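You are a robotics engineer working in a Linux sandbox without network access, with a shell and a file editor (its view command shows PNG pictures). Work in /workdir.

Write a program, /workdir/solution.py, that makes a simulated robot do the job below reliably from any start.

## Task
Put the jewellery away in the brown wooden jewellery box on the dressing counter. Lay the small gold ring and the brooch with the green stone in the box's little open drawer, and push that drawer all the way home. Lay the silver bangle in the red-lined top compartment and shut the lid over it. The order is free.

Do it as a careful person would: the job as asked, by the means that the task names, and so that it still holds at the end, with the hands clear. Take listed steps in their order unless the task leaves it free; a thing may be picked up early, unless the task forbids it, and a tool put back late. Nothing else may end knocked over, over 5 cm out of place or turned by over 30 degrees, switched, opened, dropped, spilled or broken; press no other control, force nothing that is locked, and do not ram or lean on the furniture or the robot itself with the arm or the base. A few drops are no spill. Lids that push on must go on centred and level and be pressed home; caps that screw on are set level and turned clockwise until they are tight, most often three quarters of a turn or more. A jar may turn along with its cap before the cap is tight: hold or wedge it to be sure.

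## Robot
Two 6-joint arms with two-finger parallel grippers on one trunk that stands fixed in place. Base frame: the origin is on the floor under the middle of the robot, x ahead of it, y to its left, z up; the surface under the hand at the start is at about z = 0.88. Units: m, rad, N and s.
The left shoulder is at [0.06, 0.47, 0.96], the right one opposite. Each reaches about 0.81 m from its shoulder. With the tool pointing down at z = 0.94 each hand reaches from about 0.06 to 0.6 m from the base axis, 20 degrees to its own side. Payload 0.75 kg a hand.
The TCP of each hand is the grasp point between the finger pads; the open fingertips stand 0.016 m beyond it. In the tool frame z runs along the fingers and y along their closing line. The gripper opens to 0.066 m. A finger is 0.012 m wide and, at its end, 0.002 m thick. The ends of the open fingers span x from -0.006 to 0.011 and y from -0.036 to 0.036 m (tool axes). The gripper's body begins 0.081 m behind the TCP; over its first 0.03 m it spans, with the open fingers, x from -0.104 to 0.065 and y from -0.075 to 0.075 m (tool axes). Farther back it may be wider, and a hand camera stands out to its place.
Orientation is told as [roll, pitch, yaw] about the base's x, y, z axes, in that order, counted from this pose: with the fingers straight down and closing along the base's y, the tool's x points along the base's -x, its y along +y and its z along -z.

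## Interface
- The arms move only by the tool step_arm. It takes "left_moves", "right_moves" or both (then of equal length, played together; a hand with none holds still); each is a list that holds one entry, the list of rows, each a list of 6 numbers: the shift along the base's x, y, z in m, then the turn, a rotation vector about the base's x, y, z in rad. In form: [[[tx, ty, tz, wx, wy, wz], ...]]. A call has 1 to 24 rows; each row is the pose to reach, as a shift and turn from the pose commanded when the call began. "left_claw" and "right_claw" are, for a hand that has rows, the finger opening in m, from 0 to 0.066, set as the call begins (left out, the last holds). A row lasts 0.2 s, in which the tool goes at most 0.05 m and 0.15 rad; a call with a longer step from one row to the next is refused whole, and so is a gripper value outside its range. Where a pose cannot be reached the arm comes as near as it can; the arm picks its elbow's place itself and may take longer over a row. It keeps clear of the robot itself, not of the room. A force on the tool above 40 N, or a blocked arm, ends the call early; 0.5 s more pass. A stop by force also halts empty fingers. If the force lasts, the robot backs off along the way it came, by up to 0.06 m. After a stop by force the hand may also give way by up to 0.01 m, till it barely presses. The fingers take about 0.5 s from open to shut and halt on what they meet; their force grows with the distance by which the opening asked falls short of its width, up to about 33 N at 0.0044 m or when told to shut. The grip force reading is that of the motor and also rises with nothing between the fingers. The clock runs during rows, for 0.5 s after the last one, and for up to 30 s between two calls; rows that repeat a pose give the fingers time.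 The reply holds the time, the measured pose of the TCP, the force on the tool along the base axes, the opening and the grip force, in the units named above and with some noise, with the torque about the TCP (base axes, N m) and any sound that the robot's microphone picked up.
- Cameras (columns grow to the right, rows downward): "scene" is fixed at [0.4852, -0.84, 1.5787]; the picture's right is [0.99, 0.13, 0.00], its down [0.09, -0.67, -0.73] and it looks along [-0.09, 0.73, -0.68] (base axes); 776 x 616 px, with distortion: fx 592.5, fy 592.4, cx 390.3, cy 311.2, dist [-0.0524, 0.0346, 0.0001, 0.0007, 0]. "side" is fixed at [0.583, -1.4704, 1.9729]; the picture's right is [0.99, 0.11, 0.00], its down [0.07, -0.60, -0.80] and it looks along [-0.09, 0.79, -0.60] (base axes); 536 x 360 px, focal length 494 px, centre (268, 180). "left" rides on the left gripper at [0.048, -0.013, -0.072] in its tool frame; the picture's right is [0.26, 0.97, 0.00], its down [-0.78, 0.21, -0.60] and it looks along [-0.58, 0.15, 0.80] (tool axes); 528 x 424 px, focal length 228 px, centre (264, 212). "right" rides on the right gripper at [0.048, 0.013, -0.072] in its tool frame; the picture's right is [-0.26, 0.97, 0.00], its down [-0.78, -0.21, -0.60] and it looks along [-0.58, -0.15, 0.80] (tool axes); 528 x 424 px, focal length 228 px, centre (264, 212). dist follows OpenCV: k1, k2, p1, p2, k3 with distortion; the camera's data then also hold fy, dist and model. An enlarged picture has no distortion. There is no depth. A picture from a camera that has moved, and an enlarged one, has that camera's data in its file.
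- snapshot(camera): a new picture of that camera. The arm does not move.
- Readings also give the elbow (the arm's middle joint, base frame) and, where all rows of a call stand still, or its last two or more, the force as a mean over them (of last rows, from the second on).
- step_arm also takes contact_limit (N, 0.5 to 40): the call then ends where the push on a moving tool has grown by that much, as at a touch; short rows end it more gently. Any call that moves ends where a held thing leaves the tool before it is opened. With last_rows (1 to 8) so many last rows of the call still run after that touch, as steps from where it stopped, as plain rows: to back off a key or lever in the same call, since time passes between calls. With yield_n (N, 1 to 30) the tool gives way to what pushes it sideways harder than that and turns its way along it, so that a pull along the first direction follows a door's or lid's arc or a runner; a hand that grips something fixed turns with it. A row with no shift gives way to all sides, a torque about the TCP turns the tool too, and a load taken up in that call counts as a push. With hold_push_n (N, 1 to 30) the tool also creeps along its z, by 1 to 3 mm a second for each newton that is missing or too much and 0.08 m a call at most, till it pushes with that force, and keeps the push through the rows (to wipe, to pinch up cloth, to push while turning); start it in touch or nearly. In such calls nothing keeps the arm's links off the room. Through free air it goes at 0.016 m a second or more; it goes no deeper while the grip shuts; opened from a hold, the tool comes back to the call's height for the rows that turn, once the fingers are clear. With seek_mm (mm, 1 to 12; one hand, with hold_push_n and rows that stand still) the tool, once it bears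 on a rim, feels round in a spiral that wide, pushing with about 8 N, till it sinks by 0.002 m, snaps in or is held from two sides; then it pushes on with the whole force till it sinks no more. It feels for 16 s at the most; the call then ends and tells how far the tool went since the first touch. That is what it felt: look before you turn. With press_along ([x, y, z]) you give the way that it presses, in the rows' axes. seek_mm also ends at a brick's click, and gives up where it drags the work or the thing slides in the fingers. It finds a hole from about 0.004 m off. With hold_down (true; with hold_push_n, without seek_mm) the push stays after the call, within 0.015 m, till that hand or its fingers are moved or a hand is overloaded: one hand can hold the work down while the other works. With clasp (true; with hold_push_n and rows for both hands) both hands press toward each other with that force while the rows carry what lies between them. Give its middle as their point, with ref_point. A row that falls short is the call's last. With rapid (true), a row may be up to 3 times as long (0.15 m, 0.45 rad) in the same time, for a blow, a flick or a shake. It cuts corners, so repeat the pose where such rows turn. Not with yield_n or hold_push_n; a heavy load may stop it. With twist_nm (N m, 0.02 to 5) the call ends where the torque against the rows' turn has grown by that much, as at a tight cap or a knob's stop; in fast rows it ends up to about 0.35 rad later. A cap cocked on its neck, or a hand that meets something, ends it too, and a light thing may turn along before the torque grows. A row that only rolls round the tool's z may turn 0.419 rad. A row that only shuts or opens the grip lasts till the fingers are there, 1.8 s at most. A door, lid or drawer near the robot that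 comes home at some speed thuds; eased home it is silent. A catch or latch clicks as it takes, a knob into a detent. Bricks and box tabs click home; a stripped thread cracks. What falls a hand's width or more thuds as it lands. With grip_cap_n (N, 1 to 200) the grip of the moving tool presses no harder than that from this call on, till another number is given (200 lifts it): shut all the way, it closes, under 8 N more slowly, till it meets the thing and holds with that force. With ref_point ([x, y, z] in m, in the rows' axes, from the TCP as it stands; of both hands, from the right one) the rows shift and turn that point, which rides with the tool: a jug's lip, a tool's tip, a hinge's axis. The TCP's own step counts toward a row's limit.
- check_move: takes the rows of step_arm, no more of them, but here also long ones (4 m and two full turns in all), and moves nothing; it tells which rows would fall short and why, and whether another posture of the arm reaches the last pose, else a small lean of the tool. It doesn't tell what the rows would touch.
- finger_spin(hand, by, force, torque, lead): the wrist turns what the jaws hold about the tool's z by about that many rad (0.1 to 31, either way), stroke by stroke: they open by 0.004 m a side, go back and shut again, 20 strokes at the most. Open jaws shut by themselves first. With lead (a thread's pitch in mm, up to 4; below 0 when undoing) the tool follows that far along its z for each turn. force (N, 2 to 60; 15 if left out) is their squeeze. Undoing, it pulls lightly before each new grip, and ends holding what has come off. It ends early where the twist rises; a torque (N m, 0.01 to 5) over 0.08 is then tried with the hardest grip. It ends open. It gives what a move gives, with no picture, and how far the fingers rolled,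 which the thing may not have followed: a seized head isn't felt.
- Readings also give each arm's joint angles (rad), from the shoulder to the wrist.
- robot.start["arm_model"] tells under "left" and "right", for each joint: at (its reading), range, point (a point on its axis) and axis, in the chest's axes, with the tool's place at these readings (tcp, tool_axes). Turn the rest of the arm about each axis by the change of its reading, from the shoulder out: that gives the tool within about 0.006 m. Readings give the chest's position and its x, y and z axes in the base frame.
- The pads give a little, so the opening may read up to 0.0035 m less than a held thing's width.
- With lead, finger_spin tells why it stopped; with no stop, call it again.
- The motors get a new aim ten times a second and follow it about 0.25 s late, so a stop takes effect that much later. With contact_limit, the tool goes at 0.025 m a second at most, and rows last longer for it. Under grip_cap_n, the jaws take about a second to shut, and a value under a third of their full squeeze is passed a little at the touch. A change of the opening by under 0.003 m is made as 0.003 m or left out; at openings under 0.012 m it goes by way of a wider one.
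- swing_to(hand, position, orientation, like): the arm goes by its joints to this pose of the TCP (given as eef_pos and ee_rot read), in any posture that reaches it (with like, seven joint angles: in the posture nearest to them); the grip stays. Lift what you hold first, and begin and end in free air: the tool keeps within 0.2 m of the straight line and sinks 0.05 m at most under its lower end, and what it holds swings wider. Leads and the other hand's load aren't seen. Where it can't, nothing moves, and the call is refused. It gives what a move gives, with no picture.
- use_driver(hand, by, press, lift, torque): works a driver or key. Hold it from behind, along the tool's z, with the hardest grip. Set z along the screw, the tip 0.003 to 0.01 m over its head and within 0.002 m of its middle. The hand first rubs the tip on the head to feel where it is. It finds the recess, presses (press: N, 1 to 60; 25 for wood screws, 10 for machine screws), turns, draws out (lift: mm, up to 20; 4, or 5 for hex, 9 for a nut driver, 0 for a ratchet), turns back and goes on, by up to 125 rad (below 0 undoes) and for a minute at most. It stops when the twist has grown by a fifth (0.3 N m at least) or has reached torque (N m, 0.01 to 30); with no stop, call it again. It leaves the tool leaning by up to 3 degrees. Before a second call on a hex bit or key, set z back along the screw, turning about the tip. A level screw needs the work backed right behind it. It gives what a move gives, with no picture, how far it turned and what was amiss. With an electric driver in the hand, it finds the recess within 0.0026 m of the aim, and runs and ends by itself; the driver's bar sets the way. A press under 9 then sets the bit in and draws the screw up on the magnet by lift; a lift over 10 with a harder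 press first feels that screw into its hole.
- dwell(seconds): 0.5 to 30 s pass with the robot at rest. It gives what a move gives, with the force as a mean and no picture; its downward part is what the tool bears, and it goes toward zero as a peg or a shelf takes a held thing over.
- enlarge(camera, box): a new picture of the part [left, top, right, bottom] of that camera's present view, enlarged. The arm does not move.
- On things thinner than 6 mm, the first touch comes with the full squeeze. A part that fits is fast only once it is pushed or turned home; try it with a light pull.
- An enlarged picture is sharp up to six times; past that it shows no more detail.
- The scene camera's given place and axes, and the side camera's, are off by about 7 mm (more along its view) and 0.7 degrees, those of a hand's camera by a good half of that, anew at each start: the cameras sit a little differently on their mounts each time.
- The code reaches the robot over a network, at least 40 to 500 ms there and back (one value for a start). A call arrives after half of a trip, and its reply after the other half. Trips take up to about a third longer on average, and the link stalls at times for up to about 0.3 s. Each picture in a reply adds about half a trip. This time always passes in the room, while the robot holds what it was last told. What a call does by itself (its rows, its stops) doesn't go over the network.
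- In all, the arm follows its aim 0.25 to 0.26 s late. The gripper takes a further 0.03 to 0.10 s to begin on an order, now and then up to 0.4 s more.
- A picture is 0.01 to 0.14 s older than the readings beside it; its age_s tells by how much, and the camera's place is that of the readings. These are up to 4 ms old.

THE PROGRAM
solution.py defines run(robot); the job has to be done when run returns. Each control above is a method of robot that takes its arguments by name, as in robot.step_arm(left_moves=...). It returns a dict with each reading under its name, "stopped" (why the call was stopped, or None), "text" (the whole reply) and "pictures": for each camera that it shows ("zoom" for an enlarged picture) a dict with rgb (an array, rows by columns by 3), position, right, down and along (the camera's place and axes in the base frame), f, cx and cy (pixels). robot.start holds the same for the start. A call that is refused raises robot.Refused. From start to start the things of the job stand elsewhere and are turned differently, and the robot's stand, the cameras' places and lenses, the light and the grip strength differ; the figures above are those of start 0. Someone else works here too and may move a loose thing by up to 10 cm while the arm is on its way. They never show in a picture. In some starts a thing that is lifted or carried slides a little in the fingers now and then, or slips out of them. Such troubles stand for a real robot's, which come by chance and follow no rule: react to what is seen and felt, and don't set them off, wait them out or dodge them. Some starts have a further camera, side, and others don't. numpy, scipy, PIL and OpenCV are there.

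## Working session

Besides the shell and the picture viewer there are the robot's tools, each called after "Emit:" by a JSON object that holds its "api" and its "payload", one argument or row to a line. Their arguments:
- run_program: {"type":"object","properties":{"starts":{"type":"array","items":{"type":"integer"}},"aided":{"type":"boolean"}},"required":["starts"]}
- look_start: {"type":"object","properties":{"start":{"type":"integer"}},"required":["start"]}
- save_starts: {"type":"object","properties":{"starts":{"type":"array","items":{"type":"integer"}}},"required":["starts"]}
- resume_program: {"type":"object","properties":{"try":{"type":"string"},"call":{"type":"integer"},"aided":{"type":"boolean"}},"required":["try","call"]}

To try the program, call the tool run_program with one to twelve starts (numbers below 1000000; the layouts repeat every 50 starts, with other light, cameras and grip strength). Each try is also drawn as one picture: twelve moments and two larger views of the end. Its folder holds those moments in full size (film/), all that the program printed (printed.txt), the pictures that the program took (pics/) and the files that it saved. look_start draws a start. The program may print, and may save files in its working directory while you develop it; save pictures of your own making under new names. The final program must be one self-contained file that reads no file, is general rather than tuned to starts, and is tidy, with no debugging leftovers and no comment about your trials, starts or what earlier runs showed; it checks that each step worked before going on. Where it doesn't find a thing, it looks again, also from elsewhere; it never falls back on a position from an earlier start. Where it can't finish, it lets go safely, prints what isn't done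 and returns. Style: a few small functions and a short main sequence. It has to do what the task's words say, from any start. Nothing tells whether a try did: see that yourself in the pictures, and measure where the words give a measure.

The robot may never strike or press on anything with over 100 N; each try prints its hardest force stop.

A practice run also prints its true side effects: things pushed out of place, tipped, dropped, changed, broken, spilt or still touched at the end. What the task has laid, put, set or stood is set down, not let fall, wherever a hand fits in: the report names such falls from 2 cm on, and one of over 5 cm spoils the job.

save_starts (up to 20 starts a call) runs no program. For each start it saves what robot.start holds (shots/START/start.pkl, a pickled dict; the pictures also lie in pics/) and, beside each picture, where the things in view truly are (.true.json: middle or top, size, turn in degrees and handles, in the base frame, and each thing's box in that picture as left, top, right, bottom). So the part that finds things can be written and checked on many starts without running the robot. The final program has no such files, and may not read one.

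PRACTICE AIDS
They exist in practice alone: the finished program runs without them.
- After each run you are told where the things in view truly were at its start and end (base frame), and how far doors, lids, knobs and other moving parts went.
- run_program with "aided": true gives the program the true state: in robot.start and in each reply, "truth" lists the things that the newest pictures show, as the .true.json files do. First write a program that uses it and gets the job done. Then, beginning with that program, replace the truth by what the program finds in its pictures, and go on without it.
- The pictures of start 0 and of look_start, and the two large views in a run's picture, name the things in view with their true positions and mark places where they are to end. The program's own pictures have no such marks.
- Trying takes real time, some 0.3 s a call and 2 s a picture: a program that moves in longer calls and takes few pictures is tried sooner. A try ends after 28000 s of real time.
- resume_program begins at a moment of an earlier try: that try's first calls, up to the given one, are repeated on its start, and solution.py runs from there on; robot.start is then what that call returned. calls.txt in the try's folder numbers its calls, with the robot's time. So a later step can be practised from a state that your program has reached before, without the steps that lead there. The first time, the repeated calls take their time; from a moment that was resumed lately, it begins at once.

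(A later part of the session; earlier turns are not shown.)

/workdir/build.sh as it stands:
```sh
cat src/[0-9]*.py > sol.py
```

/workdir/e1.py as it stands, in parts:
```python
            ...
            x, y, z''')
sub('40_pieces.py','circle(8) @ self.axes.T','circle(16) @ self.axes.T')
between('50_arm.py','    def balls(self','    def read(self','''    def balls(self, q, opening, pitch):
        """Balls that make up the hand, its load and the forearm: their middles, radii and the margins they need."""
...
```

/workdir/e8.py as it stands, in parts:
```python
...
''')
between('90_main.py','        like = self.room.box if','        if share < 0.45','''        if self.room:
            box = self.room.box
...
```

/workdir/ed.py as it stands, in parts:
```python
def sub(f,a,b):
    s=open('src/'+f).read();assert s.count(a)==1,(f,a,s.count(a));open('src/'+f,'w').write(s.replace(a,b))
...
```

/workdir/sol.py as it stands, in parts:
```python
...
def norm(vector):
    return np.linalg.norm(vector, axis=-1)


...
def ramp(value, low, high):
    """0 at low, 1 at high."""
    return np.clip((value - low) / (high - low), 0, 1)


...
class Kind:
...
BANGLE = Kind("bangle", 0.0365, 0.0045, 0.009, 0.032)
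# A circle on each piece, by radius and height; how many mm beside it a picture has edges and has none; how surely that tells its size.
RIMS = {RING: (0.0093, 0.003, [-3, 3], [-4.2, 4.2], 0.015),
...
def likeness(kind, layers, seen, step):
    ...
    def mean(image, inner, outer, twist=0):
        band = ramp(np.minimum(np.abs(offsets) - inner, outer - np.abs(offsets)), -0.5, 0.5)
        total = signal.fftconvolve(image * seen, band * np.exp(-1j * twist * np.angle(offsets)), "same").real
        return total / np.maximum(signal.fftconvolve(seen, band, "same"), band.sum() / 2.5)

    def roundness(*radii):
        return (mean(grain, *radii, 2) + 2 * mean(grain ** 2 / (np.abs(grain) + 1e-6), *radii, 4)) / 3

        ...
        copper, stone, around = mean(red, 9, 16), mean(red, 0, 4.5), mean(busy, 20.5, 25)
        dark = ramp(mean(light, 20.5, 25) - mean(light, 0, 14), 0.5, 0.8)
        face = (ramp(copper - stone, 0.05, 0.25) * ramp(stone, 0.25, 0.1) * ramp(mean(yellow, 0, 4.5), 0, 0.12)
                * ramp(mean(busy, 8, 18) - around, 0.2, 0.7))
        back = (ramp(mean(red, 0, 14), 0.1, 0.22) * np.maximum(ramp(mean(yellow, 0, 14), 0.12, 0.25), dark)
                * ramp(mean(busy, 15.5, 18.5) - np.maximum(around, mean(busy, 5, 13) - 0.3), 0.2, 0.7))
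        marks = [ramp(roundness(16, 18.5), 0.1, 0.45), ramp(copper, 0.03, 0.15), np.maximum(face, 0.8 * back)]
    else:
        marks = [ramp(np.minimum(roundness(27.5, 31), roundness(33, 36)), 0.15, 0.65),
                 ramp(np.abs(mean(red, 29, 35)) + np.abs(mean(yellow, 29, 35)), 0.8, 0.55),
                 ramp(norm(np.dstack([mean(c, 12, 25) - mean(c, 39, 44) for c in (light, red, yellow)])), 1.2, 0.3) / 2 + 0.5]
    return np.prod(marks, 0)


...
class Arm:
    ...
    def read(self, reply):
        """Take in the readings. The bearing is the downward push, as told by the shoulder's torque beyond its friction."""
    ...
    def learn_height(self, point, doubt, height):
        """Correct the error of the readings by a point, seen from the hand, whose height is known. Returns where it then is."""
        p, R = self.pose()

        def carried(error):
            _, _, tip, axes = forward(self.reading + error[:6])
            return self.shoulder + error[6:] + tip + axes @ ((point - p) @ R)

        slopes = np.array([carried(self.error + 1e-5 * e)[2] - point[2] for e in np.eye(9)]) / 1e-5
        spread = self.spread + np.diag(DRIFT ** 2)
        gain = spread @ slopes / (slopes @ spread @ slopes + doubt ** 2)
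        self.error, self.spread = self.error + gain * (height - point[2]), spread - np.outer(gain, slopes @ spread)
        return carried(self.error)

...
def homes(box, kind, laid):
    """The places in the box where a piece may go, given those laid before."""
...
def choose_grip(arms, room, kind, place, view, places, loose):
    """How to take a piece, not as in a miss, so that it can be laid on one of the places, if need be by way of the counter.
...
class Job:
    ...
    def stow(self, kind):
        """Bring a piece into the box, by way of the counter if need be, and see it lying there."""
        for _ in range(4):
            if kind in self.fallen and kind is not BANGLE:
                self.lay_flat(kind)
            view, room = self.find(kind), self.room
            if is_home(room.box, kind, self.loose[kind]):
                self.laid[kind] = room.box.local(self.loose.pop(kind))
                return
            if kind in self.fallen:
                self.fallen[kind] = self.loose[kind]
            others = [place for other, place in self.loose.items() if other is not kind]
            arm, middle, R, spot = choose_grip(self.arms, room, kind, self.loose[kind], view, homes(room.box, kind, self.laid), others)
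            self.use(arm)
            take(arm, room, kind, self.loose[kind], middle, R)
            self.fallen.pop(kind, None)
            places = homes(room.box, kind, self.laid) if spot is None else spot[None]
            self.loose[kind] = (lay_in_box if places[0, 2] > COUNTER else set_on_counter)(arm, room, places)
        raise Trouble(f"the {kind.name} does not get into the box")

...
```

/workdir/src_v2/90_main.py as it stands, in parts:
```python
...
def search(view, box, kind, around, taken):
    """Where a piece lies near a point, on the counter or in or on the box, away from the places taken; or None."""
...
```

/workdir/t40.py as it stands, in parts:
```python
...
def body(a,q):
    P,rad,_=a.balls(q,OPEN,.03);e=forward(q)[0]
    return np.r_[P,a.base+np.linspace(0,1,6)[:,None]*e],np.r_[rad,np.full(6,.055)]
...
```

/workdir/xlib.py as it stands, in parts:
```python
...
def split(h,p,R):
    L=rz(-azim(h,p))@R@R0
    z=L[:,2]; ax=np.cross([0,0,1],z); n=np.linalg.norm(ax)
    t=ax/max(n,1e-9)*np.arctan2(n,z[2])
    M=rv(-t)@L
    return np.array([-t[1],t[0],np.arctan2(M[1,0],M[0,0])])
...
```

```bash
cd /workdir; cat src/60_room.py src/70_plan.py
```

```text
# ---------------------------------------------------------------- the room

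MAP_LOW, MAP_SIZE, MAP_STEP = np.array([0.1, -0.8, COUNTER]), (0.7, 1.6, 0.4), 0.007
# How high the things on the counter stand, by the distance from its front edge.
SKYLINE = np.array([[0.263, 0.0], [0.27, 0.055], [0.355, 0.06], [0.385, 0.115], [0.43, 0.125], [0.52, 0.3]])


def front_edge(view, box):
    """The x of the counter's front edge: the last marked rise in brightness before the box."""
    xs = np.arange(box.x - 0.25, box.x - 0.03, 0.003)
    pixels = view.project(grid(xs, np.arange(-0.6, 0.6, 0.01), [COUNTER]).reshape(len(xs), -1, 3))
    light = np.exp(view.sample(view.layers[..., 0], pixels, np.nan))
    rise = np.nansum(np.maximum(ndimage.gaussian_filter1d(light, 1.5, order=1, axis=0), 0), 1)
    return xs[rise > rise.max() / 2][-1] - 0.004


class Room:
    """What a hand must keep clear of: the box, the counter, the things behind its bare front strip, the other arm.

    Those things are taken to be flat round a piece that lies in view.
    """

    def __init__(self, view, box):
        self.box, self.balls, self.front = box, [], front_edge(view, box)
        cells = MAP_LOW + grid(*[np.arange(0, s, MAP_STEP) for s in MAP_SIZE[:2]], [0.0])
        self.cells = cells.reshape(len(np.arange(0, MAP_SIZE[0], MAP_STEP)), -1, 3)
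        self.height = np.interp(self.cells[..., 0] - self.front, *SKYLINE.T)
        self.flatten({})

    def flatten(self, pieces):
        for kind, place in pieces.items():
            self.height[norm(self.cells[..., :2] - place[:2]) < kind.radius + 0.035] = 0
        solid = self.height[..., None] > np.arange(0, MAP_SIZE[2], MAP_STEP)
        self.field = np.float32(ndimage.distance_transform_edt(~solid) - ndimage.distance_transform_edt(solid)) * MAP_STEP

    def clutter(self, points):
        """Signed distance of points from the things at the back."""
        return ndimage.map_coordinates(self.field, np.moveaxis((points - MAP_LOW) / MAP_STEP, -1, 0), order=1, mode="nearest")

    def gaps(self, points, radii):
        """How far balls are from touching anything. The things at the back are known less well, so their gaps count less."""
        least = np.minimum(self.box.distance(points), points[..., 2] - COUNTER + 0.008)
        for middle, radius in self.balls:
            least = np.minimum(least, norm(points - middle) - radius)
        return np.minimum(least - radii, (self.clutter(points) - radii + 0.01) / 2)

    def exposure(self, points):
        """The cost of having a piece at points near the counter's edge."""
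        return (np.maximum(self.front + 0.12 - points[..., 0], 0) / 0.04) ** 2

    def without_front(self, view):
        """A view with the counter's front blanked out, as that is wooden like the box."""
        rays = view.rays(np.dstack(np.meshgrid(*map(np.arange, view.clear.shape[::-1]))))
        slope = rays[..., 0] / np.maximum(-rays[..., 2], 1e-3)
        at_top, at_floor = (view.p[0] + slope * (view.p[2] - z) for z in (COUNTER, 0))
        return replace(view, clear=view.clear * ((at_top > self.front) | (at_floor < self.front - 0.05)))

    def having(self, box):
        """The same room with the box in another state."""
        other = copy(self)
        other.box = box
        return other

    def shared_with(self, arm, postures):
        """The same room with an arm in it, standing in any of the postures."""
        other = copy(self)
        points, radii, margins = arm.balls(postures, arm.opening, 0.04)
        other.balls = [ball for row in points for ball in zip(row, radii + margins + 0.01)]
        return other

# ---------------------------------------------------------------- choosing poses and paths

YAWS, TILTS = np.radians(np.arange(0, 360, 15)), np.radians(np.arange(-45, 46, 7.5))
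# The tool's axes by [yaw, roll, pitch]. Without roll the fingers close along a level line.
TURNS = about(2, YAWS)[:, None, None] @ about(0, TILTS)[:, None] @ about(1, TILTS) @ DOWN
LEVEL = TURNS[:, len(TILTS) // 2, None]
# The cost of laying a piece down askew, by the tool's [roll, pitch] and the pitch at which it was taken.
ASKEW = (np.arccos(np.cos(TILTS)[:, None, None] * np.cos(TILTS[:, None] - TILTS)) / 0.24) ** 3
# Angles of the wrist's last joint, one of which a carry passes. Taking and laying cost more the farther they are from it.
SPINS = np.linspace(-2.7, 2.7, 10)
# How much wider than a piece the fingers open to take it and to let it go.
SPARE, RELEASE = 0.012, 0.007
# How far over its goal the tip arrives: on the counter and in the box.
HOVER, HIGH = 0.035, 0.055
RELAY_COST = 4
TOUCHING = 40


def cheapest(costs, what):
    """The index of the least cost, if that is bearable."""
    if not costs.min() < TOUCHING:
        raise Trouble(f"no hand can {what}")
    return np.unravel_index(costs.argmin(), costs.shape)


def strain(q):
    """The cost of a posture. It grows near the joints' ends, most of all as the elbow straightens."""
    slack = np.minimum(q - LOWEST, HIGHEST - q)
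    cost = 2 * (np.maximum(1 - slack / [0.1, 0.1, 0.4, 0.8, 0.2, 0.15], 0) ** 2).sum(-1)
    return np.where(slack.min(-1) >= 0, cost, np.inf)


def crowding(arm, room, q, opening, pitch, spares):
    """For each spare, the cost of lack of room round an arm: none with its margins and that spare, TOUCHING at a touch."""
    points, radii, margins = arm.balls(q, opening, pitch)
    gaps = room.gaps(points, radii)
    return [TOUCHING * np.maximum(1 - (gaps / (margins + spare)).min(-1), 0) ** 3 for spare in spares]


def rate(arm, room, p, R, opening, spare=0.0, rise=HIGH):
    """The cost of poses, by the arm's strain there and a little above, and by lack of room."""
    q = arm.joints(p, R)
    cost = (strain(q) + strain(arm.joints(p + rise * UP, R))) / 2
    possible = np.isfinite(cost)
    cost[possible] += crowding(arm, room, q[possible], opening, 0.007, [spare])[0]
    return cost


def resting_tip(kind, place, R, middle, askew=0.0):
    """Where the tip is when a piece, held with its middle at that point of the tool, is down on a place."""
    way = (R @ middle[..., None])[..., 0]
    fingers = 0.005 * np.abs(R[..., 2, 0]) + kind.width / 2 * np.abs(R[..., 2, 1])
    way[..., 2] = -np.maximum(kind.half + kind.radius * np.sin(askew) - way[..., 2], fingers)
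    return place - way


def grip_points(kind):
    """The ways to hold a piece: its middle in the tool's axes. A bangle may hang out to either side."""
    return np.array([[0, side * kind.offset, -0.0045] for side in ((1, -1) if kind.offset else (1,))])


def rate_holds(arm, room, kind, places, turns, spare):
    """The costs of holding a piece on places, by [place, grip point, yaw, roll, pitch, spin]."""
    p = resting_tip(kind, places[:, None, None, None, None], turns, grip_points(kind)[:, None, None, None])
    R = np.broadcast_to(turns, p.shape + (3,))
    return rate(arm, room, p, R, kind.width + spare)[..., None] + 0.3 * np.abs(arm.joints(p, R)[..., 5:] - SPINS)


def rate_taking(arm, room, kind, places):
    """The costs of taking a piece from places, by [place, grip point, yaw, pitch, spin]."""
    return rate_holds(arm, room, kind, places, LEVEL, SPARE)[:, :, :, 0] + (TILTS[:, None] / 0.5) ** 2


def rate_laying(arm, room, kind, places):
    """The least costs of laying a piece on any of the places, by [grip point, pitch at which it is taken, spin]."""
    return (rate_holds(arm, room, kind, places, TURNS, RELEASE).min((0, 2))[:, :, :, None] + ASKEW[..., None]).min((1, 2))


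def homes(box, kind, laid):
    """The places in the box where a piece may go, given those laid before."""
    if kind is BANGLE:
        return box.world(grid([0], [-0.028, -0.02, 0, 0.02, 0.028], [TOP_FLOOR]))
    across = np.linspace(-0.04, 0.04, 9) if laid.keys() - {BANGLE} else [-0.035, -0.028, 0.028, 0.035]
    places = grid(0.046 + box.drawer / 2 + np.array([0, 0.004]), across, [DRAWER_FLOOR])
    for other in laid.values():
        places = places[norm(places - other) > min(0.042, norm(places - other).max() - 0.001)]
    return box.world(places)


def is_home(box, kind, place):
    x, y, z = box.local(place)
    if kind is BANGLE:
        return abs(z - TOP_FLOOR) < 0.005 and abs(x) < 0.01 and abs(y) < 0.042
    return abs(z - DRAWER_FLOOR) < 0.005 and x < FRONT + box.drawer - kind.radius and abs(y) < 0.072 - kind.radius


def staging_places(room, arms, loose):
    """Bare spots of the counter that are near to the given arms."""
    places = grid(np.arange(room.front + 0.06, 0.6, 0.025), np.arange(-0.35, 0.36, 0.025), [COUNTER])
    space = np.min([room.clutter(places) + 0.015, room.box.distance(places + 0.02 * UP)]
                   + [norm(places - place) - 0.03 for place in loose], 0)
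    far = np.max([norm(places - arm.base) for arm in arms], 0)
    cost = np.maximum(far, 0.45) - 0.5 * np.minimum(space, 0.1) + 0.02 * room.exposure(places)
    return places[np.argsort(np.where(space > 0.055, cost, 9))[:48:2]]


def choose_grip(arms, room, kind, place, view, places, loose):
    """How to take a piece, not as in a miss, so that it can be laid on one of the places, if need be by way of the counter.

    Returns the arm, the grip point, the tool's axes, and the spot where it is to be handed on or None.
    """
    ways = LEVEL[:, 0, 0, :, 1]
    rough = snags(view, kind, place, ways) + sum(2 * (ways @ way) ** 8 for arm in arms for way in arm.misses)
    rough = np.array([np.roll(rough, len(YAWS) // 2), rough])
    rough = rough if kind.offset else rough.max(0)
    taking = np.array([rate_taking(arm, room, kind, place[None])[0] + rough[..., None, None] for arm in arms])
    laying = np.array([rate_laying(arm, room, kind, places) for arm in arms])
    spots, onward = [None], laying[None]
    if (taking.min(2) + laying).min() > taking.min() + RELAY_COST:
        stages = staging_places(room, arms, loose)
        if room.box.covered:
            stages = np.r_[stages, room.box.world(grid([0], [-0.03, 0, 0.03], [LID_TOP]))]
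        there = np.array([rate_taking(arm, room, kind, stages).min(2) for arm in arms]).swapaxes(0, 1)
        rest = (there + laying).min((1, 2, 3, 4)) + room.exposure(stages) + RELAY_COST
        spots, onward = spots + list(stages), np.r_[onward, there + rest.reshape(-1, 1, 1, 1, 1)]
    spot, which, side, yaw, pitch, _ = cheapest(taking + onward[:, :, :, None], f"take the {kind.name}")
    return arms[which], grip_points(kind)[side], LEVEL[yaw, 0, pitch], spots[spot]


def choose_laying(arm, room, places):
    """The best of the places for the piece in the hand, the tool's axes there, and how far askew it comes down."""
    load = arm.load
    askew = np.arccos(np.clip(TURNS[..., 2, :] @ load.axes[:, 2], -1, 1))
    needless = askew - askew.min()
    R, askew, needless = (values[needless < 0.6] for values in (TURNS, askew, needless))
    p = resting_tip(load.kind, places[:, None], R, load.middle, askew)
    cost = rate(arm, room, p, np.broadcast_to(R, p.shape + (3,)), load.kind.width + RELEASE) + (needless / 0.24) ** 3
    place, best = cheapest(cost + 0.3 * norm(arm.joints(p, R) - arm.q), f"lay the {load.kind.name} down")
    return places[place], R[best], askew[best]


def viewpoint(arm, room, target, distances, favourite):
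    """Joint angles that show a target above the fingers, if possible from the favourite direction."""
    R = TURNS[::2].reshape(-1, 3, 3)
    sight = R @ arm.lens_axes @ about(0, 0.33) @ UP
    distances = np.array(distances)[:, None]
    p = target - distances[..., None] * sight - R @ arm.lens
    R = np.broadcast_to(R, p.shape + (3,))
    q = arm.joints(p, R)
    cost = rate(arm, room, p, R, OPEN, 0.06, 0) + 8 * norm(sight + favourite) ** 2 + 15 * (distances - distances[0])
    return q[cheapest(cost + 0.4 * norm(q - arm.q), "look there")]


def cheapest_way(costs, start, end):
    """The cells of a lattice of costs that lead from one cell to another at the least sum."""
    steps = grid(*[[-1, 0, 1]] * 3)
    lengths, costs = 0.3 * norm(steps), np.pad(costs, 1, constant_values=np.inf)
    total, way = np.full(costs.shape, np.inf), [np.add(start, 1)]
    total[tuple(np.add(end, 1))] = 0
    for _ in range(sum(costs.shape) + 20):
        total = np.minimum(total, costs + ndimage.grey_erosion(total, structure=-lengths.reshape(3, 3, 3)))
    while total[tuple(way[-1])] > 0:
        way.append(way[-1] + steps[(total[tuple((way[-1] + steps).T)] + lengths + ~steps.any(1)).argmin()])
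    return tuple(np.transpose(way) - 1)


def find_path(arm, room, goal):
    """Joint angles that lead to the goal, bent aside and up to keep clear. A load goes low and well over the counter."""
    def crowded(q):
        tight, narrow = crowding(arm, room, q, arm.opening, 0.028, [0.003, 0.03])
        return 5 * tight + narrow

    if not arm.other.parked:
        room = room.shared_with(arm.other, arm.other.q[None])
    straight = np.linspace(arm.q, goal, 37)
    if not arm.load and crowded(straight).max() < 0.1:
        return straight[1:]
    count = int(max(norm(np.diff(arm.pose(straight)[0], axis=0)).sum() / 0.018, norm((goal - arm.q)[3:]) / 0.13, 8))
    shares = np.arange(-5, count + 6)[:, None] / count
    p = arm.pose(arm.q + shares * (goal - arm.q))[0]
    first, last = p[5], p[-6]
    p[:, 2:] = first[2] + ramp(shares, 0, 1) * (last - first)[2]
    shifts = 0.02 * grid([0], range(-8, 9), range(-4, 11)).reshape(17, 15, 3) @ about(2, np.arctan2(*(last - first)[1::-1])).T
    tips, wrists = p[:, None, None] + shifts, (arm.q + ramp(shares, 0.1, 0.8) * (goal - arm.q))[:, None, None, 3:]
    q = stiff_wristed(tips - arm.base, wrists)
    costs = crowded(q) + np.minimum(0.3 * strain(q), 5 * TOUCHING) + norm(shifts)
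    if arm.load:
        costs += 20 * np.abs(tips[..., 2] - COUNTER - HOVER - 0.01) + room.exposure(tips)
    path = q[cheapest_way(costs, (5, 8, 4), (count + 5, 8, 4))]
    for _ in range(2):
        path[1:-1] = (path[:-2] + 2 * path[1:-1] + path[2:]) / 4
    costs = crowded(path)
    if costs.max() > TOUCHING + max(costs[0], costs[-1]):
        raise Trouble(f"no clear way for the {arm.name} arm")
    return path[1:]
```

```bash
cd /workdir; sh build.sh; python - <<'E'
import ast,re,collections
src=open('sol.py').read()
t=ast.parse(src)
defs=set()
for n in ast.walk(t):
    if isinstance(n,(ast.FunctionDef,ast.ClassDef)): defs.add(n.name)
    if isinstance(n,(ast.Import,ast.ImportFrom)):
        for a in n.names: defs.add(a.asname or a.name)
for n in t.body:
    if isinstance(n,ast.Assign):
        for x in ast.walk(n.targets[0]):
            if isinstance(x,ast.Name): defs.add(x.id)
used=collections.Counter()
for n in ast.walk(t):
    if isinstance(n,ast.Name) and isinstance(n.ctx,ast.Load): used[n.id]+=1
    if isinstance(n,ast.Attribute): used[n.attr]+=1
print('unused:',[d for d in defs if not used[d]])
for f in ast.walk(t):
    if isinstance(f,ast.FunctionDef):
        st={x.id for x in ast.walk(f) if isinstance(x,ast.Name) and isinstance(x.ctx,ast.Store)}|{a.arg for a in f.args.args}
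        ld={x.id for x in ast.walk(f) if isinstance(x,ast.Name) and isinstance(x.ctx,ast.Load)}
        u=st-ld-{'_','self'}
        if u: print(f.name,u)
print('longest functions',sorted([(f.end_lineno-f.lineno+1,f.name) for f in ast.walk(t) if isinstance(f,ast.FunctionDef)])[-6:])
print('long lines',[(i+1,len(l)) for i,l in enumerate(src.split('\n')) if len(l)>125])
print([l for l in src.split('\n') if re.search(r'truth|open\(|pickle|print\(|sleep|TODO|debug',l)])
E
ls runs | tail -3; cmp solution.py devsol.py && echo "solution.py is still the dev wrapper"
```

```text
unused: ['__init__', 'run']
longest functions [(26, 'fit_outline'), (29, 'find_path'), (30, 'find_lens'), (30, 'see_box'), (35, 'take'), (44, 'likeness')]
long lines [(419, 135), (467, 126), (809, 128), (890, 126), (1105, 126), (1302, 126), (1558, 135)]
['                print(f"Trouble: {trouble}.")', '    print("Not done: " + "; ".join(undone) + "." if undone else "The jewellery is put away.")']
035_start2270
035_start2315
035_start2379
solution.py is still the dev wrapper
```

```bash
cd /workdir; cp sol.py /tmp/before.py; for n in 419 467 809 890 1105 1302 1558; do sed -n ${n}p sol.py; done; python - <<'E'
from ed import *
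sub('40_pieces.py',"# A circle on each piece, by radius and height; how many mm beside it a picture has edges and has none; how surely that tells its size.",
 "# A circle on each piece, by radius and height; how many mm beside it a picture has edges, and has none;\n# how surely that tells its size.")
sub('40_pieces.py',"""        marks = [ramp(np.minimum(roundness(27.5, 31), roundness(33, 36)), 0.15, 0.65),
                 ramp(np.abs(mean(red, 29, 35)) + np.abs(mean(yellow, 29, 35)), 0.8, 0.55),
                 ramp(norm(np.dstack([mean(c, 12, 25) - mean(c, 39, 44) for c in (light, red, yellow)])), 1.2, 0.3) / 2 + 0.5]""",
"""        marks = [ramp(np.minimum(roundness(27.5, 31), roundness(33, 36)), 0.15, 0.65),
                 ramp(np.abs(mean(red, 29, 35)) + np.abs(mean(yellow, 29, 35)), 0.8, 0.55),
                 ramp(norm(np.dstack([mean(c, 12, 25) - mean(c, 39, 44) for c in (light, red, yellow)])),
                      1.2, 0.3) / 2 + 0.5]""")
sub('50_arm.py','"""Correct the error of the readings by a point, seen from the hand, whose height is known. Returns where it then is."""',
 '"""Correct the readings\' error by a point of known height, seen from the hand. Returns where it then is."""')
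sub('90_main.py',"arm, middle, R, spot = choose_grip(self.arms, room, kind, self.loose[kind], view, homes(room.box, kind, self.laid), others)",
 "arm, middle, R, spot = choose_grip(self.arms, room, kind, self.loose[kind], view,\n                                               homes(room.box, kind, self.laid), others)")
E
tail -c 50 src/60_room.py | od -c | tail -3; head -c 30 src/70_plan.py | od -c | head -2
```

```text
# A circle on each piece, by radius and height; how many mm beside it a picture has edges and has none; how surely that tells its size.
                 ramp(norm(np.dstack([mean(c, 12, 25) - mean(c, 39, 44) for c in (light, red, yellow)])), 1.2, 0.3) / 2 + 0.5]
        """Correct the error of the readings by a point, seen from the hand, whose height is known. Returns where it then is."""
        return ndimage.map_coordinates(self.field, np.moveaxis((points - MAP_LOW) / MAP_STEP, -1, 0), order=1, mode="nearest")
    shifts = 0.02 * grid([0], range(-8, 9), range(-4, 11)).reshape(17, 15, 3) @ about(2, np.arctan2(*(last - first)[1::-1])).T
        costs = costs + np.array([rate(arm, room.having(replace(box, lid=0)), p, np.broadcast_to(R, p.shape + (3,)), STRADDLE)
            arm, middle, R, spot = choose_grip(self.arms, room, kind, self.loose[kind], view, homes(room.box, kind, self.laid), others)
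0000040                       r   e   t   u   r   n       o   t   h   e
0000060   r  \n
0000062
0000000  \n   #       -   -   -   -   -   -   -   -   -   -   -   -   -
0000020   -   -   -   -   -   -   -   -   -   -   -   -   -   -
```

```bash
cd /workdir; echo >> src/60_room.py; sh build.sh; python - <<'E'
import ast
def strip(p):
    t=ast.parse(open(p).read())
    for n in ast.walk(t):
        if isinstance(n,(ast.FunctionDef,ast.ClassDef,ast.Module)) and ast.get_docstring(n): n.body=n.body[1:]
    return ast.dump(t)
print('same code:',strip('/tmp/before.py')==strip('sol.py'))
E
cp sol.py solution.py; md5sum solution.py
```

```text
same code: True
7d6a55a587101b86339688381376bc21  solution.py
```

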